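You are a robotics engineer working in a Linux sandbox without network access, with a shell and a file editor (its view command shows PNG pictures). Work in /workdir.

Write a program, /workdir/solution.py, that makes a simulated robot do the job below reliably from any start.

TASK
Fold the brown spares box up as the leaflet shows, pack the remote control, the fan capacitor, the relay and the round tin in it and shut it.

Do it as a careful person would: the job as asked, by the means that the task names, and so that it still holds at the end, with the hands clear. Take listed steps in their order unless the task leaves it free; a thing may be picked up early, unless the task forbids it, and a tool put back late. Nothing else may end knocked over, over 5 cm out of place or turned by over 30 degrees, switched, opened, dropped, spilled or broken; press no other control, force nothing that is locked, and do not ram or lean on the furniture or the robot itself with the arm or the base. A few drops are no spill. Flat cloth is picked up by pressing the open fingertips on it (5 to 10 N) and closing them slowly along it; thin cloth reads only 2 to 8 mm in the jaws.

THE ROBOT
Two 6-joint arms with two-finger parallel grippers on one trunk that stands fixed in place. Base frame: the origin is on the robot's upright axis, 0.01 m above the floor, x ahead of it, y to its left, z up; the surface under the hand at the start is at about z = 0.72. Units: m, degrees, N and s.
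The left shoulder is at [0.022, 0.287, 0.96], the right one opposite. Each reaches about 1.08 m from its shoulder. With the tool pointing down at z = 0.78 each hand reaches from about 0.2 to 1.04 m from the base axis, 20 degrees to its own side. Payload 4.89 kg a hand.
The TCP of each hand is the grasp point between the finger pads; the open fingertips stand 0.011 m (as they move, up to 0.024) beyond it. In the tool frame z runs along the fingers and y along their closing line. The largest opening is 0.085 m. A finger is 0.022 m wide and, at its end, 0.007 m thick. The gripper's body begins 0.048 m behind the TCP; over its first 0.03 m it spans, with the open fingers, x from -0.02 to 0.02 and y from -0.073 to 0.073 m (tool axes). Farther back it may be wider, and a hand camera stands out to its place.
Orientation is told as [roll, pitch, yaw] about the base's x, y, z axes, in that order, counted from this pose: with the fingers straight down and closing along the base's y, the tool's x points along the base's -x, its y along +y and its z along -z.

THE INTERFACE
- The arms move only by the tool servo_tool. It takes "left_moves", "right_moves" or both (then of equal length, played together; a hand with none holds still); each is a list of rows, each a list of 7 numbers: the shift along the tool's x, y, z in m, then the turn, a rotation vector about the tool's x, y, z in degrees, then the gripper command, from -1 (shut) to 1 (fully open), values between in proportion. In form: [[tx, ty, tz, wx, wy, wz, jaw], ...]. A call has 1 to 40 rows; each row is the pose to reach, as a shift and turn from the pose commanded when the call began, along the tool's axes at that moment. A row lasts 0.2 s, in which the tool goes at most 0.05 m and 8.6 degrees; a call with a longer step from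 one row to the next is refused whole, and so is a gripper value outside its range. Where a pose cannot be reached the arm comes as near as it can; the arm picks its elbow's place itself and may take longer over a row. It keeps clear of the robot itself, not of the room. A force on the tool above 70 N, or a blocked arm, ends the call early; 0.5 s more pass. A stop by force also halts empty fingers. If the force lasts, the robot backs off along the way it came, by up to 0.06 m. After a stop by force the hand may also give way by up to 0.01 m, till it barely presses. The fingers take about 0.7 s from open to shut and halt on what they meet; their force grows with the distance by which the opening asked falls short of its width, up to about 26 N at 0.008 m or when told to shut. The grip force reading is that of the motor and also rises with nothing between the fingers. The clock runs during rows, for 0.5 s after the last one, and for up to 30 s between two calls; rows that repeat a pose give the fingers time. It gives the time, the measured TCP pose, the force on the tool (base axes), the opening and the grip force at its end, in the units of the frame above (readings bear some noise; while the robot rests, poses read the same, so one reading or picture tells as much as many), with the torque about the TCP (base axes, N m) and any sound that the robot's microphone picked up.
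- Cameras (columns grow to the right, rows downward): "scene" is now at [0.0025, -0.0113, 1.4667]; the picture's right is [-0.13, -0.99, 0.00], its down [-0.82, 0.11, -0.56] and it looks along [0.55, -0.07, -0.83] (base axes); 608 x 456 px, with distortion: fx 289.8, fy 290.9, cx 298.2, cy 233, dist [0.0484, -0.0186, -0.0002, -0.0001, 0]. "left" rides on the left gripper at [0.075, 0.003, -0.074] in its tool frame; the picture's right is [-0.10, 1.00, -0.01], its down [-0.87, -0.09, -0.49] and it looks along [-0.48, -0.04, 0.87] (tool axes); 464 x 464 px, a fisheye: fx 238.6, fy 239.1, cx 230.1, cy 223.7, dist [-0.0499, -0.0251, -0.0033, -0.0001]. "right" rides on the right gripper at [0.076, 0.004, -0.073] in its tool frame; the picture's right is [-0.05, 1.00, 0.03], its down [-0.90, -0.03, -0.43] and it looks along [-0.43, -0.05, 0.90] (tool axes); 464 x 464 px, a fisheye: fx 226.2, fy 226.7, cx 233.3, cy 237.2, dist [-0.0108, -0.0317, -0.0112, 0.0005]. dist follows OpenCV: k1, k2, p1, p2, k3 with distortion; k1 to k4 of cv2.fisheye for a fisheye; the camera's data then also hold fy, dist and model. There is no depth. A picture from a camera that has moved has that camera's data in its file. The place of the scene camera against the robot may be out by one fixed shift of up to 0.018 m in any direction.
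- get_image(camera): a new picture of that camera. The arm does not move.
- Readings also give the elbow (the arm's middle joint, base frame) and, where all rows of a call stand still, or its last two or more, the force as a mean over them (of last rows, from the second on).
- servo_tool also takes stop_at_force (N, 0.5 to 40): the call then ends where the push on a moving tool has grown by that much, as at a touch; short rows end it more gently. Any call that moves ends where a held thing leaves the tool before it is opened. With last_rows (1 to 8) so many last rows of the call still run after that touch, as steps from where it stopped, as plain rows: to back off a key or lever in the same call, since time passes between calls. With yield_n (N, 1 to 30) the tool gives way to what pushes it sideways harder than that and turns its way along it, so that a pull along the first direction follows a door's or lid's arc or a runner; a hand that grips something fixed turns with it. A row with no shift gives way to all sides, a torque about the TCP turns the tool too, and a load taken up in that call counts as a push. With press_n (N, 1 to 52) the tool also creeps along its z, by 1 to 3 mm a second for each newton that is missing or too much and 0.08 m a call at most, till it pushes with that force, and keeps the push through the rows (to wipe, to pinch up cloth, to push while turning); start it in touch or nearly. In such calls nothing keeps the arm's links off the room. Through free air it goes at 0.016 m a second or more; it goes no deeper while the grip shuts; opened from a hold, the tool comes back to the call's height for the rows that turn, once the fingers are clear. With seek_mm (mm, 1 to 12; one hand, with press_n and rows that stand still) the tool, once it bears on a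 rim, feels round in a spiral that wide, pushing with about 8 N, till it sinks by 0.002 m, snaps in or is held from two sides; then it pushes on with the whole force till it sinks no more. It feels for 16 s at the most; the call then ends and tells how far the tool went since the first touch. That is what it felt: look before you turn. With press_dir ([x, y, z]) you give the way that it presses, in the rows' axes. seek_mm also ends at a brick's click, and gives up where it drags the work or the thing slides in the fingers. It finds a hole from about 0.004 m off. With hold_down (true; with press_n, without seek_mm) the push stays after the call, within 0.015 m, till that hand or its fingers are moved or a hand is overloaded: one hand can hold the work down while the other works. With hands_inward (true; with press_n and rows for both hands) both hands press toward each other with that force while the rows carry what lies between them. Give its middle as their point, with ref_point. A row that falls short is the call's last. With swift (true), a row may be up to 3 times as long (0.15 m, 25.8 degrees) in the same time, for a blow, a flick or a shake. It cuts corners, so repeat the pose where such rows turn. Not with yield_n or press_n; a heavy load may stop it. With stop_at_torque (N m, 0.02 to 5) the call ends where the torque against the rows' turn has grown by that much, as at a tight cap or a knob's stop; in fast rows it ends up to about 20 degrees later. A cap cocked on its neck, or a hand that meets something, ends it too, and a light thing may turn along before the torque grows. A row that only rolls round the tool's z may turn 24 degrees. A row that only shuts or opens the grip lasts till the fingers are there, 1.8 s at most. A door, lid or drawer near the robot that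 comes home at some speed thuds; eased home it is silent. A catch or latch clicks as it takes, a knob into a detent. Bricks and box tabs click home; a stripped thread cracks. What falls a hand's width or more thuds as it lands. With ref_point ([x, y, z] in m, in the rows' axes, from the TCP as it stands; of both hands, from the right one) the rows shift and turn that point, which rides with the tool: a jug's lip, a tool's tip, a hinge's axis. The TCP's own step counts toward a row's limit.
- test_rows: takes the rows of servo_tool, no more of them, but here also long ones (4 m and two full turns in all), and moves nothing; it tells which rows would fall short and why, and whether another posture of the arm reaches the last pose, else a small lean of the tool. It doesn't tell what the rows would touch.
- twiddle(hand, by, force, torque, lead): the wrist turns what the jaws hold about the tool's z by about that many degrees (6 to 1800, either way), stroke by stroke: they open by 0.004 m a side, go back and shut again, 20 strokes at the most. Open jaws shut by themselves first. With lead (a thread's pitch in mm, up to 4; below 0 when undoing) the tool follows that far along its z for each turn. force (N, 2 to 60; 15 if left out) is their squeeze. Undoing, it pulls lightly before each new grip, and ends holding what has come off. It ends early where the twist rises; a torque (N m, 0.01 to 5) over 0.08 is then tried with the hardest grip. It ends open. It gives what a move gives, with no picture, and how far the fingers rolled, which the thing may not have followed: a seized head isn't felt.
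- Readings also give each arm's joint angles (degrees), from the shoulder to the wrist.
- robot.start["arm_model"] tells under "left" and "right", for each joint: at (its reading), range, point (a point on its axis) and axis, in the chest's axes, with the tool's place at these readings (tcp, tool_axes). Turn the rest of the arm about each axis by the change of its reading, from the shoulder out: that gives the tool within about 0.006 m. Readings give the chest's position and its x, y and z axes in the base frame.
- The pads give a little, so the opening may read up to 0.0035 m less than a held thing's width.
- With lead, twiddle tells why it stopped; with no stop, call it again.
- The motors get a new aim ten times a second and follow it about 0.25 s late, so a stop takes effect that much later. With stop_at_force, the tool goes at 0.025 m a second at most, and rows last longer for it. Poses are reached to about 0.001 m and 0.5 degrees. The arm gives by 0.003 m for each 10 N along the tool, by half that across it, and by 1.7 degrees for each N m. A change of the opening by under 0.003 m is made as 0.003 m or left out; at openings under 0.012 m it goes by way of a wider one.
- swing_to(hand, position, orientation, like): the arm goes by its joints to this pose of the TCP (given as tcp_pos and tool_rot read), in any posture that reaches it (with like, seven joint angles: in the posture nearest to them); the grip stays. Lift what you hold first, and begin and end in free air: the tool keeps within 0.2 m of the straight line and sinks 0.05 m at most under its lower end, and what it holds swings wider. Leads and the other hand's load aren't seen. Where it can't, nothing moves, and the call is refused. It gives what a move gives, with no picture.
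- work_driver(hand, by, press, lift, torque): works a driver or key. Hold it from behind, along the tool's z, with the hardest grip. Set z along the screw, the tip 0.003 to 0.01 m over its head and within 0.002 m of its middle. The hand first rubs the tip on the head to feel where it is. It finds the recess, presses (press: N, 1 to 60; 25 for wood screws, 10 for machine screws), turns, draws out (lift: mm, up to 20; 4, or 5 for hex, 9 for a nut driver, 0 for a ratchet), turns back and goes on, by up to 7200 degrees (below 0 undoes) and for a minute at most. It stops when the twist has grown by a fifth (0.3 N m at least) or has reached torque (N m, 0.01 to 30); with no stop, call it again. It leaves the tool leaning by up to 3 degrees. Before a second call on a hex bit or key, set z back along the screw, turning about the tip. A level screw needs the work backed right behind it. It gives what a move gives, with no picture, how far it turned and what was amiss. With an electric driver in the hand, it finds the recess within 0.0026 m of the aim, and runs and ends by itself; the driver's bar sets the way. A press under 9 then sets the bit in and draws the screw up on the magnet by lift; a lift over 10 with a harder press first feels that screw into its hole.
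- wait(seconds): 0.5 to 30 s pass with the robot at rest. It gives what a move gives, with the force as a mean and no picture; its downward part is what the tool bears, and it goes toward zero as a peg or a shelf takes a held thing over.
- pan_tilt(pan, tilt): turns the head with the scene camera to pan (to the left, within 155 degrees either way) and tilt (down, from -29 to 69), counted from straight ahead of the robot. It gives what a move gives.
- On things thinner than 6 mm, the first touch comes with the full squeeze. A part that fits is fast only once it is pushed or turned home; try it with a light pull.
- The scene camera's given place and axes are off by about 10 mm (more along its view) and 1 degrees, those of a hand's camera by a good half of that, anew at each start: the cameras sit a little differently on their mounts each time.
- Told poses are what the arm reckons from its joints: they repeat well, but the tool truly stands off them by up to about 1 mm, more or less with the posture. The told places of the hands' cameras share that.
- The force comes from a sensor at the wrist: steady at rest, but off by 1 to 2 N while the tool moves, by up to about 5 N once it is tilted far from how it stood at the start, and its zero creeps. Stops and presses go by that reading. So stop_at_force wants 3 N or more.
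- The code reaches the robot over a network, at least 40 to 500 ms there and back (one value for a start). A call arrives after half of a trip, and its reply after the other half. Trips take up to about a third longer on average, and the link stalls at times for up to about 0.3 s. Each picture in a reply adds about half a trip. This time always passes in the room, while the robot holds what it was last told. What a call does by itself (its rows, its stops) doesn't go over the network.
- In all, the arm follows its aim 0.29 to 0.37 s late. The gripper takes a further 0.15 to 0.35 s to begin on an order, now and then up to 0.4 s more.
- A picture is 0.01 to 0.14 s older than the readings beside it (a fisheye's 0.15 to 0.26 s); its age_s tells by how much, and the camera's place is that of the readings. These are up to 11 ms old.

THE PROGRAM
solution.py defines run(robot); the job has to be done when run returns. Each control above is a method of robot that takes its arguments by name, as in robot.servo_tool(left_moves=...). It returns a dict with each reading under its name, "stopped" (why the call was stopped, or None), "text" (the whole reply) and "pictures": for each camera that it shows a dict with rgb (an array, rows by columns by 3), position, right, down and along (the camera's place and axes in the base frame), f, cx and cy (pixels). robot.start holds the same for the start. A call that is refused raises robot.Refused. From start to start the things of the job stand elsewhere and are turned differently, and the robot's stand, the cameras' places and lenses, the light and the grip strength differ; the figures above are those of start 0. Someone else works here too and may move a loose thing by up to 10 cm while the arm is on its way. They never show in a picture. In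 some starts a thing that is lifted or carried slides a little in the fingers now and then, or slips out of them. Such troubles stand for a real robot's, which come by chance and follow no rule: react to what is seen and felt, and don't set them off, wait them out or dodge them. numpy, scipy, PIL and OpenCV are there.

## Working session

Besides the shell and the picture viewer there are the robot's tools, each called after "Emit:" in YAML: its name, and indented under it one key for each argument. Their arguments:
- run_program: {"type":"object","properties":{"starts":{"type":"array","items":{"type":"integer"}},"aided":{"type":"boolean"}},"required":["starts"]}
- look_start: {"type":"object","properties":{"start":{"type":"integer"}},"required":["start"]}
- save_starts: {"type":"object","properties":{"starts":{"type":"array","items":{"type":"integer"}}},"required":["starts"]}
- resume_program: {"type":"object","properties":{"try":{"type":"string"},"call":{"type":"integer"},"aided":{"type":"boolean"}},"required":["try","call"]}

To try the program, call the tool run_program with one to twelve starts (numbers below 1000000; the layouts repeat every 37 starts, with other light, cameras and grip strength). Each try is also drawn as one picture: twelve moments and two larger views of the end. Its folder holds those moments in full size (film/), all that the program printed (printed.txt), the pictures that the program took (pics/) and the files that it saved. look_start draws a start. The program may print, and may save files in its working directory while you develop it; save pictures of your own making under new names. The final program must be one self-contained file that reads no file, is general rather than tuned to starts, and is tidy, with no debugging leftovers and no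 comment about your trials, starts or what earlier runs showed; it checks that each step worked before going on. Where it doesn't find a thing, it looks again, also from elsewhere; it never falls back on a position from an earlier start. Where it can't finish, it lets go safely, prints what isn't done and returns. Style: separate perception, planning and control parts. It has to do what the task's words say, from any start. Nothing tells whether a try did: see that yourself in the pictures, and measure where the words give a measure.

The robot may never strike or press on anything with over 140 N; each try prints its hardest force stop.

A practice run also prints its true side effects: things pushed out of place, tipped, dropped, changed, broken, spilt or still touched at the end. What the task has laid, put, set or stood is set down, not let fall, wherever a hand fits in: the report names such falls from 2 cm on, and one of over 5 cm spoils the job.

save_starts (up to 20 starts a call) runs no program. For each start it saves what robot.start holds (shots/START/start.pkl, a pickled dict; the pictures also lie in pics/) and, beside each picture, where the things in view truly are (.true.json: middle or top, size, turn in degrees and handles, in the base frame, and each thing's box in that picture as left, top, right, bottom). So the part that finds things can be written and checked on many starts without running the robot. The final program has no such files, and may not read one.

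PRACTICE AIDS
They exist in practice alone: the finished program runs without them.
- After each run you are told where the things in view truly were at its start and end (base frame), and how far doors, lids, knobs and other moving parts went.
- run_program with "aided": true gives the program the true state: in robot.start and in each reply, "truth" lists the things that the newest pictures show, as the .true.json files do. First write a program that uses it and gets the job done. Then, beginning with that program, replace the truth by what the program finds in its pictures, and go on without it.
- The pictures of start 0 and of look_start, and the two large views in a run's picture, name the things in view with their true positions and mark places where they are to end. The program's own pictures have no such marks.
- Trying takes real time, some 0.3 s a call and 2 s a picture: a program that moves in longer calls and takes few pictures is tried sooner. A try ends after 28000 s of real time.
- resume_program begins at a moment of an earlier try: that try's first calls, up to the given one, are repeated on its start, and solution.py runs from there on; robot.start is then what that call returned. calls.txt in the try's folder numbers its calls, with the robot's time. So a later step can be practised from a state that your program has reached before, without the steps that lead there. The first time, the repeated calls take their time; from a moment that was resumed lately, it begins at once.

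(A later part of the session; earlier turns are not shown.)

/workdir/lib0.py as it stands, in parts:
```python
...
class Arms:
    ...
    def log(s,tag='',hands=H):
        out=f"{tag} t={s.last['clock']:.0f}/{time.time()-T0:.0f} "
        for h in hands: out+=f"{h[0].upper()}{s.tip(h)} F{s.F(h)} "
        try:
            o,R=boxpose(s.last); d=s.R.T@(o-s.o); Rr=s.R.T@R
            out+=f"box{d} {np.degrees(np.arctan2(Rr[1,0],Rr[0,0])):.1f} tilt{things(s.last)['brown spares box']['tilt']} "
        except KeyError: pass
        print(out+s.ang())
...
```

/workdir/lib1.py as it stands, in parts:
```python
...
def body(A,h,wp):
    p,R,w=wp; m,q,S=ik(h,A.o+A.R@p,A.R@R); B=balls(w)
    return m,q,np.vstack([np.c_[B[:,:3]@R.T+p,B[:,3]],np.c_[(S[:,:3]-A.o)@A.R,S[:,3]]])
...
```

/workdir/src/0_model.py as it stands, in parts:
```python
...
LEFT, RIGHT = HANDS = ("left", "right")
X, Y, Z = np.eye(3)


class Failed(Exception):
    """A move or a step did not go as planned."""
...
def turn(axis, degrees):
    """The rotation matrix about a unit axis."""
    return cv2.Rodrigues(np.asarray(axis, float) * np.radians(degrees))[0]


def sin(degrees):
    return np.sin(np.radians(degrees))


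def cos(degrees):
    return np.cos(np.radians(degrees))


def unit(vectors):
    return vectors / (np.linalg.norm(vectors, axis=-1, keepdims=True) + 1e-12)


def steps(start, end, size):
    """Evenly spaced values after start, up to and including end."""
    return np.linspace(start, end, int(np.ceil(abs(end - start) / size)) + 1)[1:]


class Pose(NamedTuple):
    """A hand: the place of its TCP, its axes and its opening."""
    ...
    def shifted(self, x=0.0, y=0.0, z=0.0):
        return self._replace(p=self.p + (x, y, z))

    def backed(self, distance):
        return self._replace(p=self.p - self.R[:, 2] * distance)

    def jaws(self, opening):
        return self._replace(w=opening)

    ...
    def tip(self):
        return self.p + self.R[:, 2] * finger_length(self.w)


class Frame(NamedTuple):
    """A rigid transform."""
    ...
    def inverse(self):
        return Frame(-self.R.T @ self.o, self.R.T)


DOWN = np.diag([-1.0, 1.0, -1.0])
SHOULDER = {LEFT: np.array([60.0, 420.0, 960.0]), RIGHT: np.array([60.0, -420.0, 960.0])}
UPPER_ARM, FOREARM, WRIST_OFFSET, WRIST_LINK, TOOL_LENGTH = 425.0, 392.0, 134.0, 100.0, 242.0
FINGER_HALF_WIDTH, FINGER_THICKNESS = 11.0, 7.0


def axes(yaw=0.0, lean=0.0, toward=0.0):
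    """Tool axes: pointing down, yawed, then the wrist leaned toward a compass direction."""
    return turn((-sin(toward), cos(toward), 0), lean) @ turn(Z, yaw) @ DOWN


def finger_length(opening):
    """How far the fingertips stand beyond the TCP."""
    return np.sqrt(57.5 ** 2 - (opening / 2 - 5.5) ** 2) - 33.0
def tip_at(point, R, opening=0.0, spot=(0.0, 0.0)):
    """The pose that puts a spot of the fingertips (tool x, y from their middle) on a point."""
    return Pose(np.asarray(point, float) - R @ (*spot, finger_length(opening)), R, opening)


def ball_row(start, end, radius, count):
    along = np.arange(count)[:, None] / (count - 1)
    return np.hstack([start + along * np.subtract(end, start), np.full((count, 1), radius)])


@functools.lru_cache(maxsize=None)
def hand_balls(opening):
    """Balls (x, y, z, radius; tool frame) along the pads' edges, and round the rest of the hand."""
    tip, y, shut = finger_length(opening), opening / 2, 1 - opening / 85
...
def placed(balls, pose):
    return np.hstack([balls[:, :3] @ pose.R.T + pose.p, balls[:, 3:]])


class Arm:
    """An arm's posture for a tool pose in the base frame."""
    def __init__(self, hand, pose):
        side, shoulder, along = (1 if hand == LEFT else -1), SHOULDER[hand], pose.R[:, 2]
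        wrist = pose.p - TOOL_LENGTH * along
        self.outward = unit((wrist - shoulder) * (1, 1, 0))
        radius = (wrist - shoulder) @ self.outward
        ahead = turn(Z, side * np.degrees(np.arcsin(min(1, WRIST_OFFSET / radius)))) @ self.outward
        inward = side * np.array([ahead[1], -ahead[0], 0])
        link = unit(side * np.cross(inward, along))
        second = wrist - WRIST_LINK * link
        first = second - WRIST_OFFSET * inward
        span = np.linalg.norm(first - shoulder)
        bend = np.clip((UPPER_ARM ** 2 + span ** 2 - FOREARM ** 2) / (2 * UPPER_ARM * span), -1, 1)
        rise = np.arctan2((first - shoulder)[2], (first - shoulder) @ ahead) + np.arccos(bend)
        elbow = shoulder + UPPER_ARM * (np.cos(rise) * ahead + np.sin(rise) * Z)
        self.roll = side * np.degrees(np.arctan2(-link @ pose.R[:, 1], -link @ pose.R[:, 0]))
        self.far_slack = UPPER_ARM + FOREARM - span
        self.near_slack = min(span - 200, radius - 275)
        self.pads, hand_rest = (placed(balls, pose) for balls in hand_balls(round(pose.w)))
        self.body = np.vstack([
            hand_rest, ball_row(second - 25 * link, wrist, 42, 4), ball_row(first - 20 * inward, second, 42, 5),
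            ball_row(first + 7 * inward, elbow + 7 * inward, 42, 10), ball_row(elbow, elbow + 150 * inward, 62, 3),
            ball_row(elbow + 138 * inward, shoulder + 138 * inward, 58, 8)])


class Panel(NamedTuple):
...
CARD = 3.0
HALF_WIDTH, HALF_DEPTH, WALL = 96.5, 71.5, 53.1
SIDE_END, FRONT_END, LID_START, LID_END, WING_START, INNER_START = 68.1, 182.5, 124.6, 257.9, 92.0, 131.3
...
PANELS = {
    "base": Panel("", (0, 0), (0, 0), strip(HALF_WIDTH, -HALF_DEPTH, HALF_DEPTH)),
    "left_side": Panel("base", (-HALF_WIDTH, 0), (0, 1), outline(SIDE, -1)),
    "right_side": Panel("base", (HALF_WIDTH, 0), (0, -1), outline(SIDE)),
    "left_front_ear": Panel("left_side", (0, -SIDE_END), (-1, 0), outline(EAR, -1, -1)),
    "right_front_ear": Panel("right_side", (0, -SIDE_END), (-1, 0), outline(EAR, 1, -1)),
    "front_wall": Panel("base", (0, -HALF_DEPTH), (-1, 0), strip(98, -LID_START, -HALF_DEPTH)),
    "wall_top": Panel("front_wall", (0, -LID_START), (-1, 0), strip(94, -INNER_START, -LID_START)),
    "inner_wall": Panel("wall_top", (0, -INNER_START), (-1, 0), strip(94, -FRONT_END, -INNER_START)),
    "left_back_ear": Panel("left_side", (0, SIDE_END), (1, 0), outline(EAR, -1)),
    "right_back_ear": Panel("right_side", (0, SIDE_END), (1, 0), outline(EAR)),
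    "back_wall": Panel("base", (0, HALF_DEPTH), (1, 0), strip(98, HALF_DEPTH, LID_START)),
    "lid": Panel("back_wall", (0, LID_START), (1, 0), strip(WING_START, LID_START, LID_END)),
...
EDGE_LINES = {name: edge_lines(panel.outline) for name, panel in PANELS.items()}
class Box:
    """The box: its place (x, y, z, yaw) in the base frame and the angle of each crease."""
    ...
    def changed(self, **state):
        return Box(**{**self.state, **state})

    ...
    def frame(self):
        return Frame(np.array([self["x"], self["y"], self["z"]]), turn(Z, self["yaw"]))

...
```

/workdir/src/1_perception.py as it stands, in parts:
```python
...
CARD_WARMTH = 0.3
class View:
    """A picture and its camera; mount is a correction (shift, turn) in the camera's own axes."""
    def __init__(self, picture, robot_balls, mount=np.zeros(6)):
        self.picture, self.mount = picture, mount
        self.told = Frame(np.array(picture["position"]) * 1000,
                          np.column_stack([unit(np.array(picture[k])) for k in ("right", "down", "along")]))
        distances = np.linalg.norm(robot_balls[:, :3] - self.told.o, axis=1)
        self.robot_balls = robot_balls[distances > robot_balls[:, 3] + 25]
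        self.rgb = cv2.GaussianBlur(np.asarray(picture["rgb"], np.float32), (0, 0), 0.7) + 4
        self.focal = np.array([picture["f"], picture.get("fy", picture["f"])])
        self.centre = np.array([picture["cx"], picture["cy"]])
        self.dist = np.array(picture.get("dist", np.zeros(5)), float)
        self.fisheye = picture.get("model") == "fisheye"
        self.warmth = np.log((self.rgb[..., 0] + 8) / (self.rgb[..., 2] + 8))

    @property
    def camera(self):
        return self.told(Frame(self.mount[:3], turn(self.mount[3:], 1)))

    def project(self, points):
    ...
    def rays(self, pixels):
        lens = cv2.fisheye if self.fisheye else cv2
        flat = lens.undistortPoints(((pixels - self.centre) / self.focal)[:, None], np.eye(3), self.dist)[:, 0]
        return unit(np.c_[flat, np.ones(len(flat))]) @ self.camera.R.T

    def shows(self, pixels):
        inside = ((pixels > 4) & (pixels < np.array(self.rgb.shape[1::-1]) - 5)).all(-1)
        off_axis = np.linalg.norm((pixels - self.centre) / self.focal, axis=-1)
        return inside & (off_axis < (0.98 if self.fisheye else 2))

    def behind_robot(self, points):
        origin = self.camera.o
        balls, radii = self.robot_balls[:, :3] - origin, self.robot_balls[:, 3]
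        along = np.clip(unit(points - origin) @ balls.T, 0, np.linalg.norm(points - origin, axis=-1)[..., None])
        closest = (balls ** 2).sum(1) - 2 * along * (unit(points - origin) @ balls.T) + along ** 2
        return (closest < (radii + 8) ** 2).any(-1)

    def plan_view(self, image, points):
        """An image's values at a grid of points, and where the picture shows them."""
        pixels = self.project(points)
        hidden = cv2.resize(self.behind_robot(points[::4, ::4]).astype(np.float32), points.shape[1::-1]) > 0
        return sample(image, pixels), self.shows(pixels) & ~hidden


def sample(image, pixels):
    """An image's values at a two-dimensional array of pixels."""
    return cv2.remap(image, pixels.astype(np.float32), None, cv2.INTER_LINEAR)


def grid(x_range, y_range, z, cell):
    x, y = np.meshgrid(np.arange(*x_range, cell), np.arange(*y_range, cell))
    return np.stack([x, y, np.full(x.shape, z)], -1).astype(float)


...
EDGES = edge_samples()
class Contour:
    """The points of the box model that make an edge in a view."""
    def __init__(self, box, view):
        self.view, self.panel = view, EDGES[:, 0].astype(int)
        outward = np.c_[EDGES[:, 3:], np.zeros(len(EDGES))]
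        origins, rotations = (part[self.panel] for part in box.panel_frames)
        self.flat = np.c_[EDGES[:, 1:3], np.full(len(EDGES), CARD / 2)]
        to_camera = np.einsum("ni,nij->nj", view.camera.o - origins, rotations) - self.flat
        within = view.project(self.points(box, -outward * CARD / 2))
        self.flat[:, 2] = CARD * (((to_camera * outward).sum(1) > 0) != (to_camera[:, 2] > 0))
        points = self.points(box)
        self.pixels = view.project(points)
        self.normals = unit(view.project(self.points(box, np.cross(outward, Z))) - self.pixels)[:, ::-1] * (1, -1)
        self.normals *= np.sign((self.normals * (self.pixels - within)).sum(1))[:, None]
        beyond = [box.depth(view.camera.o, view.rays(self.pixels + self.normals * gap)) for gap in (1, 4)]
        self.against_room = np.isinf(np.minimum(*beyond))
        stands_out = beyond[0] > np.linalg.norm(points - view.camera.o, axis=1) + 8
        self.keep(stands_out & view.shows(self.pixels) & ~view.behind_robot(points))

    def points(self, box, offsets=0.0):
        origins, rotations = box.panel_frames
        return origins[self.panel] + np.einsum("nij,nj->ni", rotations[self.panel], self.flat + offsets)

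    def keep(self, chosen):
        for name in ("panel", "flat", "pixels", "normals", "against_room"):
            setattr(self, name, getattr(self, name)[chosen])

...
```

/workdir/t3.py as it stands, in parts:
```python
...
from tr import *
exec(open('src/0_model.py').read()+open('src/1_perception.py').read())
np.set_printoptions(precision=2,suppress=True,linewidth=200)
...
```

View /workdir/v/a.png

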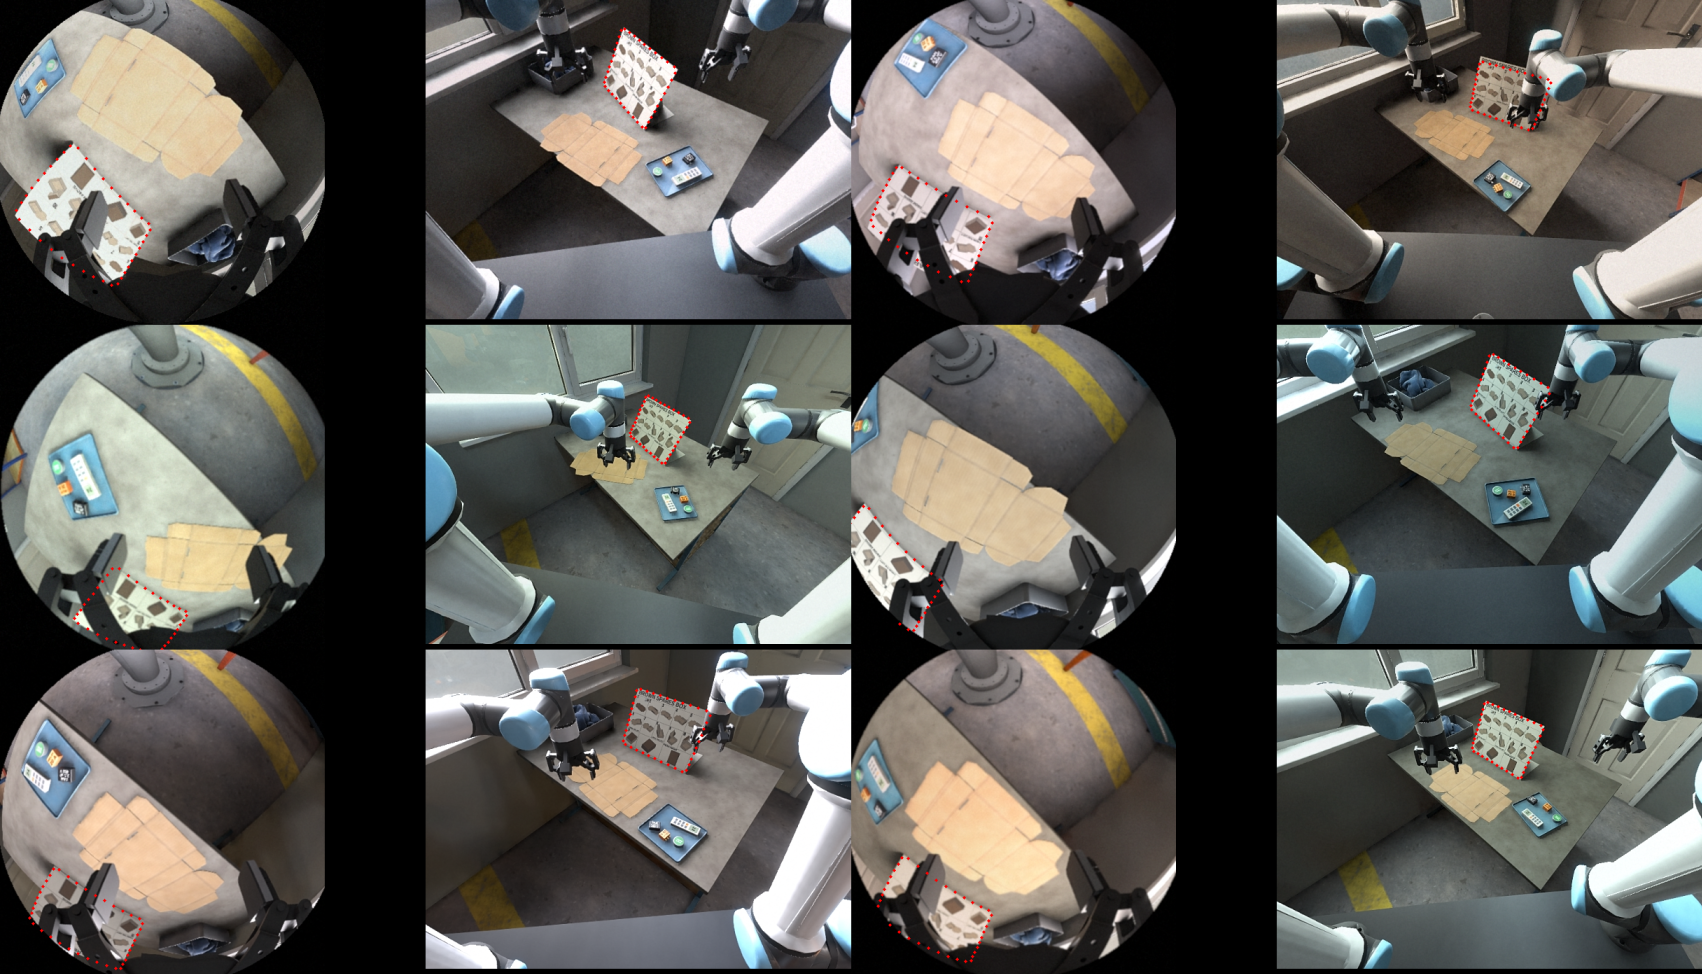

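```bash
cd /workdir && python3 - <<'E'
s=open('src/0_model.py').read()
s=s.replace('''X, Y, Z = np.eye(3)
''','''OTHER = {LEFT: RIGHT, RIGHT: LEFT}
SIGN = {LEFT: -1, RIGHT: 1}
X, Y, Z = np.eye(3)
''')
s=s.replace('''        return Frame(-self.R.T @ self.o, self.R.T)

''','''        return Frame(-self.R.T @ self.o, self.R.T)


class Block(NamedTuple):
    """A cuboid about the origin of a frame."""
    frame: Frame
    size: np.ndarray

    def grown(self, margin):
        return self._replace(size=self.size + 2 * np.asarray(margin))

    def clearance(self, balls):
        beyond = abs(self.frame.inverse()(balls[:, :3])) - self.size / 2
        return (np.linalg.norm(np.maximum(beyond, 0), axis=1) + np.minimum(beyond.max(1), 0) - balls[:, 3]).min()

''')
s=s.replace("side, shoulder, along = (1 if hand == LEFT else -1), SHOULDER","side, shoulder, along = -SIGN[hand], SHOULDER")
s=s.replace('''FINGER_HALF_WIDTH, FINGER_THICKNESS = 11.0, 7.0
''','''FINGER_HALF_WIDTH, FINGER_THICKNESS = 11.0, 7.0
CAMERA_PLACE, CAMERA_AXIS = np.array([75.0, 0.0, -74.0]), unit(np.array([-0.46, 0.0, 0.89]))
''')
s=s.replace('''shoulder + 138 * inward, 58, 8)])
''','''shoulder + 138 * inward, 58, 8)])
        self.balls = np.vstack([self.pads, self.body])
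''')
s=s.replace('''def ball_row(start, end, radius, count):
    along = np.arange(count)[:, None] / (count - 1)
    return np.hstack([start + along * np.subtract(end, start), np.full((count, 1), radius)])
''','''def ball_row(start, end, radius, count):
    along = np.arange(count)[:, None] / (count - 1)
    return np.hstack([start + along * np.subtract(end, start), np.full((count, 1), radius)])


def gap(balls, others):
    return (cdist(balls[:, :3], others[:, :3]) - balls[:, 3:] - others[:, 3]).min()
''')
s=s.replace('''def sin(degrees):''','''def turn_between(R, other):
    """The rotation vector, in the axes of R, that takes R to the other axes."""
    return Rotation.from_matrix(R.T @ other).as_rotvec(degrees=True)


def swing(direction, other):
    """The shortest rotation vector that takes a direction to the other."""
    return unit(np.cross(direction, other)) * np.degrees(np.arccos(np.clip(direction @ other, -1, 1)))


def sin(degrees):''')
open('src/0_model.py','w').write(s)

s=open('src/1_perception.py').read()
a=s.index("        distances = np.linalg.norm(robot_balls"); b=s.index("        self.rgb = ")
s=s[:a]+s[b:]
s=s.replace('''(self.rgb[..., 2] + 8))

''','''(self.rgb[..., 2] + 8))
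        self.clear = self.clear_pixels(robot_balls)

''')
a=s.index("    def shows(self"); b=s.index("def sample(")
s=s[:a]+'''    def clear_pixels(self, robot_balls):
        """One where the picture shows the room, zero at its rim and where the robot is in the way."""
        height, width = self.warmth.shape
        pixels = grid((1.5, width), (1.5, height), 0, 4)[..., :2]
        in_lens = np.linalg.norm((pixels - self.centre) / self.focal, axis=-1) < (0.96 if self.fisheye else 2)
        centres, radii = robot_balls[:, :3] - self.camera.o, robot_balls[:, 3] + 7
        distances = np.linalg.norm(centres, axis=1)
        apart = distances > radii + 18
        cosines = self.rays(pixels[in_lens]) @ unit(centres[apart]).T
        clear = np.zeros(in_lens.shape, np.float32)
        clear[in_lens] = (cosines < np.sqrt(1 - (radii / distances)[apart] ** 2)).all(1)
        return cv2.resize(np.pad(clear[1:-1, 1:-1], 1), (width, height))

    def shows(self, pixels):
        return sample(self.clear, pixels.reshape(len(pixels), -1, 2)).reshape(pixels.shape[:-1]) > 0.9

    def values(self, image, points):
        """An image's values at a two-dimensional array of points, and where the picture shows them."""
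        pixels = self.project(points)
        return sample(image, pixels), self.shows(pixels)


'''+s[b:]
s=s.replace('plan_view(','values(').replace(' & ~view.behind_robot(points))',')').replace("self.normals * gap)) for gap in (1, 4)]","self.normals * out)) for out in (1, 4)]")
s+='''

def search_box(box, view):
    """The place near the believed one where the box's outer contour suits a picture best."""
    contour = Contour(box, view)
    contour.keep(contour.against_room)
    if len(contour.pixels) < 10:
        return box
    distances = np.linalg.norm(contour.points(box) - view.camera.o, axis=1)[:, None]
    inner, outer = (box.frame.inverse()(view.camera.o + distances * view.rays(contour.pixels + contour.normals * out))
                    for out in (-7, 7))
    middles = box.frame(grid((-120, 121), (-120, 121), 0, 8).reshape(-1, 1, 3))
    matches = []
    for yaw in box["yaw"] + np.arange(-32, 33, 4):
        (card, seen), (room, also_seen) = (view.values(view.warmth, middles + points @ turn(Z, yaw).T)
                                           for points in (inner, outer))
        scores = (np.clip(card - room, -CARD_WARMTH / 2, CARD_WARMTH / 2) * seen * also_seen).sum(1)
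        matches.append((scores.max(), yaw, *middles[scores.argmax(), 0, :2]))
    _, yaw, x, y = max(matches)
    return box.changed(x=x, y=y, yaw=yaw)


def hangs_on(name, root):
    return bool(name) and (name == root or hangs_on(PANELS[name].parent, root))


def crease_angle(box, view, name):
    """The angle of a crease at which the edges of the panels beyond it lie on edges in a picture."""
    moving = [number for number, other in enumerate(PANELS) if hangs_on(other, name)]
    shades = np.log(view.rgb + 10)

    def score(angle):
        contour = Contour(box.changed(**{name: angle}), view)
        contour.keep(np.isin(contour.panel, moving))
        if not len(contour.pixels):
            return 0.0
        profiles = contour.profiles(shades, np.arange(-2.0, 2.1))
        return (np.minimum(np.ptp(profiles, axis=1).max(1), 0.25) - 0.12).sum()

    return max(np.arange(0.0, 120.0, 1.5), key=score)


LEAFLET_WIDTH, LEAFLET_HEIGHT, LEAFLET_LEAN, LEAFLET_STAND = 428.0, 304.0, 29.0, 110.0


def find_leaflet(views, box):
    """The block that holds the leaflet: a bright sheet that leans back on its stand."""
    def rim(inset):
        along, edge = (np.arange(10) - 4.5) / 10, np.full(10, 0.5)
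        across, up = np.r_[along, along, edge, -edge], np.r_[edge, -edge, along, along]
        sheet = np.c_[0 * up, across * (LEAFLET_WIDTH - 2 * inset), up * (LEAFLET_HEIGHT - 2 * inset)]
        return sheet + (0, 0, LEAFLET_HEIGHT / 2)

    def scores(feet, R, inset):
        total = 0.0
        for view in views:
            (sheet, seen), (room, also_seen) = (view.values(view.rgb[..., 2], feet + rim(by) @ R.T)
                                                for by in (inset, -inset))
            total = total + (np.clip(np.log((sheet + 8) / (room + 8)), -0.25, 0.25) * seen * also_seen).sum(1)
        return total

    foot, yaw = box.frame((250, 0, 0)), box["yaw"]
    for cell, span, yaw_span in ((15, 300, 70), (4, 20, 6)):
        feet = foot + grid((-span, span + 1), (-span, span + 1), 0, cell).reshape(-1, 1, 3)
        yaws = yaw + np.arange(-yaw_span, yaw_span + 1, cell / 3)
        table = np.array([scores(feet, turn(Z, yaw) @ turn(Y, LEAFLET_LEAN), cell + 3) for yaw in yaws])
        yaw, foot = yaws[table.max(1).argmax()], feet[table.max(0).argmax(), 0]
    R = turn(Z, yaw) @ turn(Y, LEAFLET_LEAN)
    size = np.array([LEAFLET_STAND, LEAFLET_WIDTH, LEAFLET_HEIGHT])
    return Block(Frame(foot + R @ (size * (0.5, 0, 0.5)), R), size)


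TRAY_HEIGHT, TRAY_FLOOR = 12.0, 4.0


def find_tray(views, box):
    """The block of the blue tray, or None."""
    cell = 3.0
    points = box.frame(grid((-600, 600), (-800, 300), TRAY_HEIGHT * 0.75, cell))
    votes = 0.0
    for view in views:
        warmth, seen = view.values(view.warmth, points)
        lit = seen & (view.values(view.rgb[..., 2], points)[0] > 50)
        if lit.any():
            votes = votes + seen * np.where(lit & (warmth < np.median(warmth[lit]) - 0.2), 1.2, -1.0)
    blue = cv2.morphologyEx(np.uint8(votes > 0), cv2.MORPH_OPEN, np.ones((2, 2)))
    blue = cv2.morphologyEx(blue, cv2.MORPH_CLOSE, np.ones((5, 5)))
    for shape in sorted(cv2.findContours(blue, cv2.RETR_EXTERNAL, cv2.CHAIN_APPROX_SIMPLE)[0],
                        key=cv2.contourArea, reverse=True):
        (column, row), sides, yaw = cv2.minAreaRect(shape)
        if 140 < min(sides) * cell and max(sides) * cell < 300:
            middle = points[round(row), round(column)] - Z * TRAY_HEIGHT / 4
            return Block(Frame(middle, turn(Z, box["yaw"] + yaw)), np.array([*np.multiply(sides, cell), TRAY_HEIGHT]))
    return None
'''
open('src/1_perception.py','w').write(s)
E
cat > src/3_strokes.py <<'E'


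# ======================================================================================
# Planning: strokes, as lists of moves of one hand in the box frame
# ======================================================================================

ON_TABLE = -1.5
WALL_MIDDLE, WALL_FRONT, WALL_TOP = -68.2, -73.0, 56.4
UPPER_EDGE = (FINGER_HALF_WIDTH, 0)
ALONG_LID = axes(0, 90, 90)


class Move(NamedTuple):
    """Poses to pass at a speed (mm/s), a pause after them, and the crease angles by then."""
    poses: list
    speed: float = 60.0
    dwell: float = 0.0
    folds: dict = {}


def standing(x, y, z, R, opening=0):
    """The hand with its fingertips over a place and their lowest corner at a height."""
    pose = tip_at((x, y, 0), R, opening)
    pads = placed(hand_balls(opening)[0], pose)
    return pose.shifted(z=z - (pads[:, 2] - pads[:, 3]).min())


def touching(box, name, spot, R):
    """The shut hand on a panel's outer face, with its fingertips over a spot of the panel."""
    panel = box.panel(name)
    pads = placed(hand_balls(0)[0], tip_at((*spot, 0), panel.R.T @ R))
    over = (pads[:, :2] @ EDGE_LINES[name][:, :2].T + EDGE_LINES[name][:, 2]).max(1) < pads[:, 3]
    return tip_at(panel((*spot, -pads[over, 2:].sum(1).max())), R)


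def base_hold(y, R):
    return [Move([standing(0, y, CARD + 4, R)])]


def wall_grip(R):
    pose = standing(0, WALL_MIDDLE, CARD + 4, R, 9)
    return [Move([pose.jaws(30)]), Move([pose.jaws(0)])]


FRONT_HOLDS = [base_hold(-45, axes(toward + roll, lean, toward))
               for lean in (50, 40) for toward in (-90, -110, -70) for roll in (0, 25, 50, -50)]
BACK_HOLDS = [base_hold(45, axes(yaw, lean, toward))
              for lean in (25, 35, 12) for toward in (150, 120, 90, 60) for yaw in (-30, -90, 30)]
WALL_GRIPS = [wall_grip(axes(yaw, lean, 180)) for lean in (0, 15, -15, 30) for yaw in (180, 0)]


def side_strokes(box, side):
    """Lift a side by friction on its edge, then push it far over so that it stays upright."""
    name, sign = f"{side}_side", SIGN[side]

    def at(radius, height):
        return tip_at((sign * (HALF_WIDTH + radius), y, height), R, spot=(sign * FINGER_HALF_WIDTH, 0))

    def lift(start, end):
        edge, radius = WALL * cos(start), WALL - 6.5
        arc = [at(radius * cos(a), ON_TABLE + radius * (sin(a) - sin(start))) for a in steps(start, end, 3.8)]
        return [Move([at(edge + 7, 15), at(edge + 7, 4)], 40),
                Move([at(edge + 3, ON_TABLE), at(radius * cos(start), ON_TABLE)], 7.5, folds={name: start}),
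                Move(arc, folds={name: end})]

    def push(angles):
        return [touching(box.changed(**{name: a}), name, (sign * 138, y), R) for a in angles]

    for along, y, across in itertools.product((0, 8), (10, 30, -10), (0, 5, 10, -5, -10)):
        R = turn(X, -along) @ axes(0, across, 180)
        if box[name] > 50:
            moves = [Move(push(steps(box[name] - 25, 70, 10)) or push([65]))]
        else:
            moves = (lift(0, 26) if box[name] < 4 else []) + lift(max(box[name], 4.3), 60)
        yield moves + [Move(push(steps(70, 150, 10)), 50, 10, {name: 150}),
                       Move(push(steps(150, 70, 10)), folds={name: 85})]


def ear_strokes(box, name):
    """Push an ear far round its upright crease, so that it stays square."""
    front = "front" in name
    spot = (SIGN[name.split("_")[0]] * (110 if front else 126), -108 if front else 110)
    if front:
        styles = [axes(-90 + roll, lean, -90) for lean in (25, 35, 45) for roll in (0, 15, 30)]
    else:
        styles = [axes(yaw, lean, toward) for lean in (15, 30) for toward in (100, 130, 70) for yaw in (-90, 90)]

    def push(angles):
        return [touching(box.changed(**{name: a}), name, spot, R) for a in angles]

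    start, end = box[name] - 18, 148 if front else 155
    for R in styles:
        yield [Move(push([start])), Move(push(steps(start, end, 10)), 50, 4, {name: end}),
               Move(push(steps(end, 65, 10)), folds={name: 90})]


def front_wall_strokes(box):
    """Lift the front panels by their edge, get the fingers under them and push the wall upright."""
    def at(radius, angle, lean=-2, rise=ON_TABLE):
        place = (x, -HALF_DEPTH - radius * cos(angle), rise + radius * sin(angle))
        return tip_at(place, axes(yaw, lean, -90), spot=UPPER_EDGE)

    for yaw, x in itertools.product((-90, -80), (0, -20)):
        seize = [Move([at(118, 0, rise=8), at(117, 0, rise=3)], 50), Move([at(114, 0), at(107.5, 0)], 7.5)]
        loosen = [Move([at(107.5, a) for a in steps(0, 32, 2)]), Move([at(108, 10)], 50)]
        scoop = [at(107.5, 2), at(107.5, 4)] + [at(107.5 - 0.4 * a, 4 + a, 4.5 * a) for a in range(1, 11)]
        if box["front_wall"] > 18:
            moves = [Move([at(135, 9, 45), at(100, 12, 45)])]
        else:
            moves = seize + loosen + seize + [Move(scoop)]
        upright = [at(65, 70, 45), at(45, 75, 45), at(41.5, 88, 45), at(41.5, 90.7, 45)]
        yield moves + [Move([at(96, 22, 45), at(88, 30, 45)], 15),
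                       Move([at(86, a, 45) for a in steps(30, 65, 5)], folds={"front_wall": 65}),
                       Move(upright, 30, 4, {"front_wall": 90}),
                       Move([at(70, 30, 45), at(110, 22, 45)], 40, folds={"front_wall": 50})]


def roll_stroke(yaw):
    """One finger stands the front wall up, the other rolls its top over and the inner wall down."""
    def at(wall, rolled, lean, slack=0):
        inner = Box(front_wall=wall, wall_top=min(rolled, 90), inner_wall=max(0, rolled - 90)).panel("inner_wall")
        across, outward = np.array([0, cos(lean), sin(lean)]), -inner.R[:, 2]
        finger = inner((0, -INNER_START - 35, 0)) + outward * max(0, -FINGER_THICKNESS * outward @ across)
        opening = 58 if rolled < 80 else (finger[1] - WALL_FRONT) / across[1] + slack
        return tip_at(finger - across * opening / 2, axes(yaw, lean, -90), opening)

    paths = [[at(a, 0, 60 - a / 3) for a in range(45, 91, 5)]]
    paths += [[at(90, a + more, 30, 4) for more in (10, 20, 30)] for a in (0, 30, 60)]
    paths += [[at(90, a + more, np.interp(a + more, (110, 170), (30, 0))) for more in (5, 10, 15)]
              for a in range(90, 165, 15)]
    squeeze = [tip_at((0, WALL_FRONT + max(w, 9.7) / 2, 20), axes(yaw), w) for w in (20, 15, 10, 0)]
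    return ([Move([at(45, 0, 45).shifted(y=-30)])] + [Move(path, 100, folds=ROLLED) for path in paths]
            + [Move(squeeze, 10, folds=ROLLED)])


ROLLED = dict.fromkeys(("left_side", "right_side", "left_front_ear", "right_front_ear", "front_wall", "wall_top",
                        "inner_wall"), 89.6)


def tab_stroke(yaw):
    """Loosen and squeeze the rolled wall low down, so that its tabs find their slots."""
    pose = tip_at((0, WALL_MIDDLE, 14), axes(yaw), 9)
    return [Move([pose.jaws(opening)], 15, folds=ROLLED) for opening in (14, 0, 14)]


def top_holds(yaw):
    """Fingertips across the top of the rolled wall, on the side away from the other hand's camera."""
    sign = round(cos(yaw))
    return [[Move([standing(sign * x, -65.5, WALL_TOP + 7, axes(90 - sign * aside + roll, lean, 90 - sign * aside))],
                  folds=ROLLED)]
            for aside in (90, 70, 50, 35) for lean in (35, 28) for x in (65, 78) for roll in (90, -90)]


def back_wall_strokes(box):
    """Get under the flap of the tipped box, and swing it with lid and back wall up past upright."""
    def at(angle):
        return touching(box.changed(back_wall=angle), "flap", spot, R)

    for (toward, spot), roll in itertools.product(((165, (-66, 276)), (135, (-64, 288)), (100, (-50, 290))),
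                                                  (35, 90, -35, -90)):
        R = axes(toward + roll, 52, toward)
        under = at(0).shifted(z=12.5 - at(0).tip[2])
        yield [Move([under.shifted(45 * cos(toward), 45 * sin(toward))]), Move([under], 50, folds={"back_wall": 15}),
               Move([at(a) for a in steps(10, 98, 4)], 75, 5, {"back_wall": 98}),
               Move([at(a) for a in steps(98, 36, 5)], 100, folds={"back_wall": 42}),
               Move([at(36).shifted(50 * cos(toward), 50 * sin(toward))], folds={"back_wall": 42})]


def pinch_stroke(box, name, spot, R, end, dwell):
    """Take a panel by its faces, turn it about its crease and bring it back to where it will rest."""
    def at(angle, back, opening):
        return box.changed(**{name: angle}).panel(name)(tip_at((*spot, CARD / 2), R, opening).backed(back))

    start, rest = box[name], 0.56 * end
    return [Move([at(start, 55, 30)]), Move([at(start, 0, 30), at(start, 0, 12)]), Move([at(start, 0, 12).jaws(0)]),
            Move([at(a, 0, 0) for a in steps(start, end, 6)], dwell=dwell, folds={name: end}),
            Move([at(a, 0, 0) for a in steps(end, rest, 7)], folds={name: rest}),
            Move([at(rest, 0, 0).jaws(25)]), Move([at(rest, 55, 25)])]


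def wing_strokes(box, side):
    spot = (SIGN[side] * 123, LID_START + 93)
    return [pinch_stroke(box, f"{side}_wing", spot, turn(Z, -SIGN[side] * aside) @ ALONG_LID @ turn(Z, flip), 110, 0.5)
            for aside in (0, 20, 40) for flip in (0, 180)]


def wing_squeezes(box, side):
    """With one finger behind the lid, plough a half folded wing nearly flat, so that it stays square."""
    name, sign = f"{side}_wing", SIGN[side]

    def at(inward, above, below, back=0):
        R = turn(Z, -sign * np.interp(inward, (-25, 35), (5, 34))) @ ALONG_LID
        opening = above + CARD / 2 + below
        place = (sign * (WING_START - inward), LID_START + 96 + back, opening / 2 - below)
        pose = tip_at(place, R, opening, (sign * FINGER_HALF_WIDTH, 0))
        return box.panel("lid")(pose._replace(R=R @ turn(Z, flip)))

    for flip in (0, 180):
        plough = [at(-20, 30, 6), at(-9, 34, 6), at(0, 35, 6), at(12, 33, 4)]
        yield [Move([at(-34, 30, 6, 40), at(-34, 30, 6)]), Move(plough, 25, folds={name: 112}),
               Move([at(22, 27, 2), at(29, 20, 0)], 25, folds={name: 146}),
               Move([at(34, 15, 0)], 25, 4.2, {name: 156}),
               Move([at(30, 40, 3), at(-20, 42, 4), at(-20, 42, 4, 40)], 50, folds={name: 92})]


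def flap_strokes(box):
    return [pinch_stroke(box, "flap", (x, LID_END + 28), turn(Z, aside) @ ALONG_LID @ turn(Z, flip), 112, 3)
            for aside, x in ((45, -10), (30, -10), (60, -10), (-30, 10), (-45, 10)) for flip in (0, 180)]


def lid_strokes(box):
    """Push the lid up and over; then one finger backs the back wall while the other presses it down."""
    def behind(wall, lid, along, lean, clear=0):
        opening = np.interp(wall, (55, 90), (20, 80))
        place = box.changed(back_wall=wall, lid=lid).panel("lid")((0, LID_START + along, -clear))
        edge = opening / 2 + (FINGER_THICKNESS if lean < 180 - wall - lid else 0)
        return flipped(tip_at(place, axes(0, lean, 90), opening, (0, -edge)))

    def astride(lid, along=72):
        place = box.changed(back_wall=90, lid=lid).panel("lid")((0, LID_START + along, 0))
        return flipped(tip_at(place, axes(0, np.degrees(np.arccos((74 - place[1]) / 80)), 90), 80, (0, -40)))

    def flipped(pose):
        return pose._replace(R=pose.R @ turn(Z, flip))

    start = box["back_wall"]
    for lean, flip in itertools.product((78, 60), (0, 180)):
        rise = [behind(start + (90 - start) * f, 14.4 * f, 115 - 34 * f, lean + (70 - lean) * f)
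                for f in np.linspace(0, 1, 13)]
        over = [behind(90, a, np.interp(a, (15, 40), (81, 72)), np.interp(a, (15, 65), (70, 32)))
                for a in range(20, 61, 5)]
        yield [Move([behind(start, 0, 115, lean, 20).shifted(y=45), behind(start, 0, 115, lean, 20)]),
               Move(rise, 75, folds={"back_wall": 90, "lid": 15}), Move(over + [astride(67)], 40, folds={"lid": 67}),
               Move([astride(a) for a in (69, 71, 73, 75)], 10, folds={"lid": 75}),
               Move([astride(a, 70) for a in (78, 81, 84, 87)], 15, folds={"lid": 87, "flap": 90}),
               Move([astride(a, 70) for a in range(88, 93)], 5, 0.5, {"lid": 92}),
               Move([astride(92, 70).shifted(y=12, z=40)], 50)]


def tuck_strokes(box):
    """Stand before the box while its lid is pushed over, then push the flap in behind the front wall."""
    def at(place):
        return tip_at(place, axes(-90, 45, -90), 70, UPPER_EDGE)

    def on_flap(lid, flap, along):
        return at(box.changed(back_wall=90, lid=lid, flap=flap).panel("flap")((0, LID_END + along, 0)))

    before, stop = at((0, WALL_FRONT - 25, 45)), at((0, WALL_FRONT - 0.5, 45))
    tuck = [on_flap(69, 109, 26), on_flap(71, 108, 23), on_flap(73, 106, 20), on_flap(75, 104, 17)]
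    return [[Move([before, stop], 25), Move([before, on_flap(67, 35, 29)]),
             Move([on_flap(67, a, 28) for a in range(50, 111, 5)], 25), Move(tuck, 10),
             Move([tuck[-1].shifted(y=-35), before], 50)]]


def viewpoints(eye, target):
    """The poses, rolled all round, in which a hand's camera looks from an eye at a target."""
    for yaw in range(0, 360, 20):
        R = turn(swing(axes(yaw) @ CAMERA_AXIS, unit(target - eye)), 1) @ axes(yaw)
        yield Pose(eye - R @ CAMERA_PLACE, R, 0)
E
cat > src/4_planner.py <<'E'


# ======================================================================================
# Planning: where the box has to stand, which strokes fit, and the ways between them
# ======================================================================================

ARM_GAP, CARD_GAP, SAFE_HEIGHT = 5.0, 6.0, 75.0


def clears_card(box, stroke):
    """Whether only the pads meet the card at the end of each move."""
    for move in stroke:
        box = box.changed(**move.folds)
        pose = box.frame(move.poses[-1])
        if box.clearance(placed(hand_balls(round(pose.w))[1], pose)) < -2:
            return False
    return True


def slide_path(box, place):
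    """The boxes on the way from one place to another."""
    return [box.changed(**{key: box[key] + (place[key] - box[key]) * share for key in ("x", "y", "yaw")})
            for share in steps(0, 1, 0.125)]


def within_reach(hand, pose):
    """A pose, shifted toward or away from the shoulder as far as the arm needs."""
    for _ in range(6):
        arm = Arm(hand, pose)
        shift = max(0, 22 - arm.near_slack) - max(0, 12 - arm.far_slack)
        if abs(shift) < 1:
            break
        pose = pose.shifted(*arm.outward * shift)
    return pose


def glide(hand, start, goal, detour):
    """Poses toward a goal, bowed out by a detour, in which the wrist's last joint turns evenly."""
    first_roll, last_roll = Arm(hand, start).roll, Arm(hand, goal).roll
    tilt = swing(start.R[:, 2], goal.R[:, 2])
    length = np.linalg.norm(goal.p - start.p) + 2 * np.linalg.norm(detour)
    poses = []
    for share in steps(0, 1, 1 / max(length / 20, abs(last_roll - first_roll) / 8, np.linalg.norm(tilt) / 8, 1)):
        place = start.p + (goal.p - start.p) * share + detour * sin(180 * share)
        pose = within_reach(hand, Pose(place, turn(tilt, share) @ start.R, goal.w))
        excess = first_roll + (last_roll - first_roll) * share - Arm(hand, pose).roll
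        poses.append(pose._replace(R=pose.R @ turn(Z, SIGN[hand] * excess)))
    return poses[:-1] + [goal]


class Planner:
    """Keeps arms and box within reach, clear of each other and clear of what else is on the table."""

    def __init__(self, home, leaflet, tray):
        self.home, self.table, self.tray = home, home["z"], tray
        unsurveyed = Block(home.frame(Frame(np.array([300.0, 650.0, 85.0]), np.eye(3))), np.array([600, 600, 170]))
        self.obstacles = [leaflet.grown(12), unsurveyed]
        self.loaded_tray = [tray.grown((4, 4, 16))] if tray else []

    def slack(self, arm, over_tray=False):
        """How far an arm is from the nearest of its limits and of the obstacles."""
        blocks = self.obstacles + ([] if over_tray else self.loaded_tray)
        return min(arm.far_slack - 8, arm.near_slack - 15, 170 - abs(arm.roll),
                   (arm.body[:, 2] - arm.body[:, 3]).min() - self.table - 2,
                   *(block.clearance(arm.balls) for block in blocks))

    def swept(self, hand, stroke, place):
        """Balls round all that an arm sweeps in a stroke, or None where it can't make the stroke."""
        balls = []
        for pose in (pose for move in stroke for pose in move.poses[:-1:4] + move.poses[-1:]):
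            arm = Arm(hand, place.frame(pose))
            if self.slack(arm) < 0:
                return None
            balls.append(arm.body)
        return np.vstack(balls)

    def pair(self, place, options):
        """One stroke for each hand, out of their options, such that the arms keep apart; or None."""
        (hand, strokes), (other, other_strokes) = options.items()
        other_swept = functools.cache(lambda number: self.swept(other, other_strokes[number], place))
        for stroke in strokes:
            balls = self.swept(hand, stroke, place)
            for number in range(0 if balls is None else len(other_strokes)):
                if other_swept(number) is not None and gap(balls, other_swept(number)) > ARM_GAP:
                    return {hand: stroke, other: other_strokes[number]}
        return None

    def box_clearance(self, box):
        origins, rotations = (part[EDGES[:, 0].astype(int)] for part in box.panel_frames)
        rim = np.c_[origins + np.einsum("nij,nj->ni", rotations[..., :2], EDGES[:, 1:3]), np.zeros(len(EDGES))]
        return np.array([block.clearance(rim) for block in self.obstacles + self.loaded_tray])

    def places(self, box, turning):
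        """Where the box stands, then the places near its first one that it can slide to, nearest first."""
        def distance(place, other):
            return np.linalg.norm(place.frame.o - other.frame.o) + 1.2 * abs(place["yaw"] - other["yaw"])

        yield box
        yaws = self.home["yaw"] + np.arange(-45, 76, 15) if turning else [box["yaw"]]
        middles = self.home.frame([(x, y, 0) for x in (-30, -15, 0, 25, 50, 75) for y in range(-120, 61, 20)])
        places = [box.changed(x=x, y=y, yaw=yaw) for x, y, _ in middles for yaw in yaws]
        least = np.minimum(self.box_clearance(box) - 1, 0)
        for place in sorted(places, key=lambda place: distance(place, box) + distance(place, self.home) / 2):
            if all((self.box_clearance(passed) >= least).all() for passed in slide_path(box, place)[::-3]):
                yield place

    def stage(self, box, turning, *demands):
        """The nearest place for the box, and a pair of strokes there for each set of options."""
        demands = [{hand: [stroke for stroke in strokes if clears_card(box, stroke)]
                    for hand, strokes in options.items()} for options in demands]
        for place in self.places(box, turning):
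            pairs = list(itertools.takewhile(bool, (self.pair(place, options) for options in demands)))
            if len(pairs) == len(demands):
                return place, *pairs
        raise Failed("the hands can't get at the box")

    def carrying_hold(self, hand, holds, box, place):
        """The first of some holds that a hand can keep while the box slides to a place, or None."""
        path = [box, *slide_path(box, place)]
        for hold in holds:
            rolls = [Arm(hand, passed.frame(hold[-1].poses[-1])).roll for passed in path]
            if (np.ptp(rolls) < 180 and clears_card(box, hold)
                    and all(self.swept(hand, hold, passed) is not None for passed in path)):
                return hold
        return None

    def viewpoint(self, hand, eye, target, roll, box, other_arm=None):
        """A free pose from which a hand looks at a target, with its wrist nearest to a roll; or None."""
        arms = [(Arm(hand, pose), pose) for pose in map(functools.partial(within_reach, hand), viewpoints(eye, target))]
        free = [(abs(arm.roll - roll) + 2 * np.linalg.norm(pose.p + pose.R @ CAMERA_PLACE - eye), pose)
                for arm, pose in arms if self.slack(arm) > 0 and box.clearance(arm.balls) > 20
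                and (other_arm is None or gap(arm.balls, other_arm.balls) > 2 * ARM_GAP)]
        return min(free, key=lambda option: option[0])[1] if free else None

    def parking(self, hand):
        """A pose high up on a hand's own side of the work."""
        pose = Pose(self.home.frame((-120, -SIGN[hand] * 330, 290)), axes(), 0)
        return within_reach(hand, pose)

    def route(self, hand, start, goal, box, other_arm):
        """A free way up from a start and across to a goal, or to just above a low one; or None."""
        def raised(pose, height):
            return pose.shifted(z=max(0, self.table + height - pose.tip[2]))

        def free(pose):
            arm = Arm(hand, pose)
            from_ends = min(np.linalg.norm(pose.p - end.p) for end in (start, goal))
            slack = min(self.slack(arm, True), gap(arm.balls, other_arm.balls), box.clearance(arm.balls) - CARD_GAP)
            return slack > min(-2, from_ends / 5 - CARD_GAP - 2)

        first, last = (within_reach(hand, raised(pose, SAFE_HEIGHT)) for pose in (start, goal))
        away = -SIGN[hand] * self.home.frame.R[:, 1]
        for detour, height in itertools.product((0, 80, 200), (SAFE_HEIGHT, 140, 220, 310)):
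            up, over = (within_reach(hand, raised(pose, height)) for pose in (first, last))
            poses = ([first] + glide(hand, first, up, 0 * away) + glide(hand, up, over, detour * away)
                     + glide(hand, over, last, 0 * away))
            if all(map(free, poses)):
                return poses
        return None
E
cat > src/5_control.py <<'E'


# ======================================================================================
# Control
# ======================================================================================

ROW_TIME, ROW_TURN, CALL_ROWS, CALL_TURN, MAX_OPENING = 0.2, 8.0, 40, 150.0, 85.0


class Slipped(Failed):
    """A carried item left the fingers."""


def blend(pose, other, share):
    return Pose(pose.p + (other.p - pose.p) * share, pose.R @ turn(turn_between(pose.R, other.R), share), other.w)


def in_rows(stations, speed, flowing):
    """Spreads stations, each a pose for every moving hand, over rows; flowing rows may pass them by."""
    lengths = [max(max(np.linalg.norm(after[hand].p - pose.p) / (speed * ROW_TIME),
                       np.linalg.norm(turn_between(pose.R, after[hand].R)) / ROW_TURN, 1e-3)
                   for hand, pose in before.items()) for before, after in zip(stations, stations[1:])]
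    times = np.cumsum([0, *(lengths if flowing else np.ceil(lengths))])
    rows = []
    for at in np.interp(steps(0, times[-1], 1), times, range(len(times))):
        leg = int(np.ceil(at - 1e-6)) - 1
        rows.append({hand: blend(pose, stations[leg + 1][hand], at - leg) for hand, pose in stations[leg].items()})
    return rows


class Hands:
    """Moves the two hands through poses in the base frame and takes their pictures."""

    def __init__(self, robot):
        self.robot, self.reading, self.clicks = robot, robot.start, 0
        self.aim = {hand: self.measured(hand) for hand in HANDS}
        self.mounts = {camera: np.zeros(6) for camera in (*HANDS, "scene")}
        self.carrying = False

    def measured(self, hand):
        R = Rotation.from_euler("xyz", self.reading[f"{hand}_tool_rot"], degrees=True).as_matrix() @ DOWN
        opening = np.clip(self.reading[f"{hand}_grip_width"] * 1000, 0, MAX_OPENING)
        return Pose(np.array(self.reading[f"{hand}_tcp_pos"]) * 1000, R, opening)

    def arm(self, hand):
        return Arm(hand, self.measured(hand))

    def aim_as_measured(self, *hands):
        for hand in hands:
            self.aim[hand] = self.measured(hand).jaws(self.aim[hand].w)

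    def row(self, hand, pose):
        aim = self.aim[hand]
        jaw = np.clip(2 * pose.w / MAX_OPENING - 1, -1, 1)
        return [float(value) for value in (*aim.R.T @ (pose.p - aim.p) / 1000, *turn_between(aim.R, pose.R), jaw)]

    def play(self, paths, speed=60.0, still=1, flowing=False, **options):
        """Moves hands through equally many poses each. Tells whether a stop_at_force ended it."""
        stations = [{hand: self.aim[hand] for hand in paths}] + [dict(zip(paths, at)) for at in zip(*paths.values())]
        rows = in_rows(stations, speed, flowing) + stations[-1:] * still
        while rows:
            call = list(itertools.takewhile(
                lambda row: all(np.linalg.norm(self.row(*item)[3:6]) < CALL_TURN for item in row.items()),
                rows[:CALL_ROWS]))
            moves = {f"{hand}_moves": [self.row(hand, row[hand]) for row in call] for hand in paths}
            self.reading = self.robot.servo_tool(**moves, **options)
            text, done = self.reading["text"], len(call)
            self.clicks += "".join(re.findall(r"heard:.*", text)).count("click")
            self.aim.update(call[-1])
            if self.reading["stopped"] or "out of reach" in text:
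                self.aim_as_measured(*HANDS)
                if "left the tool" not in text:
                    if "stop_at_force" in options and self.reading["stopped"]:
                        return True
                    raise Failed(self.reading["stopped"] or "a pose was out of reach")
                if self.carrying:
                    raise Slipped("the item slipped out of the fingers")
                done = int((re.findall(r"stopped in row (\d+)", text) or [done])[0])
            rows = rows[done:]
        return False

    def follow(self, hand, route):
        """Flies along a route through free air and comes to rest."""
        self.play({hand: route[:1]}, 120, still=0)
        self.play({hand: route[1:]}, 220, still=2, flowing=True)
        self.aim_as_measured(hand)

    def grip(self, hand, opening):
        self.play({hand: [self.aim[hand].jaws(opening)]})

    def press(self, hand, force, path=None):
        """Bears down with a force, along a path if one is given, and keeps it up afterwards."""
        self.play({hand: path or [self.aim[hand]]}, 40, still=5, press_n=force, hold_down=True,
                  press_dir=[float(value) for value in -self.aim[hand].R[2]])
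        self.aim_as_measured(hand)

    def wait(self, seconds):
        self.reading = self.robot.wait(seconds=seconds)

    def view(self, camera, reply=None):
        picture = (reply or self.robot.get_image(camera=camera))["pictures"][camera]
        return View(picture, np.vstack([self.arm(hand).balls for hand in HANDS]), self.mounts[camera])
E
```

```text
(no output)
```

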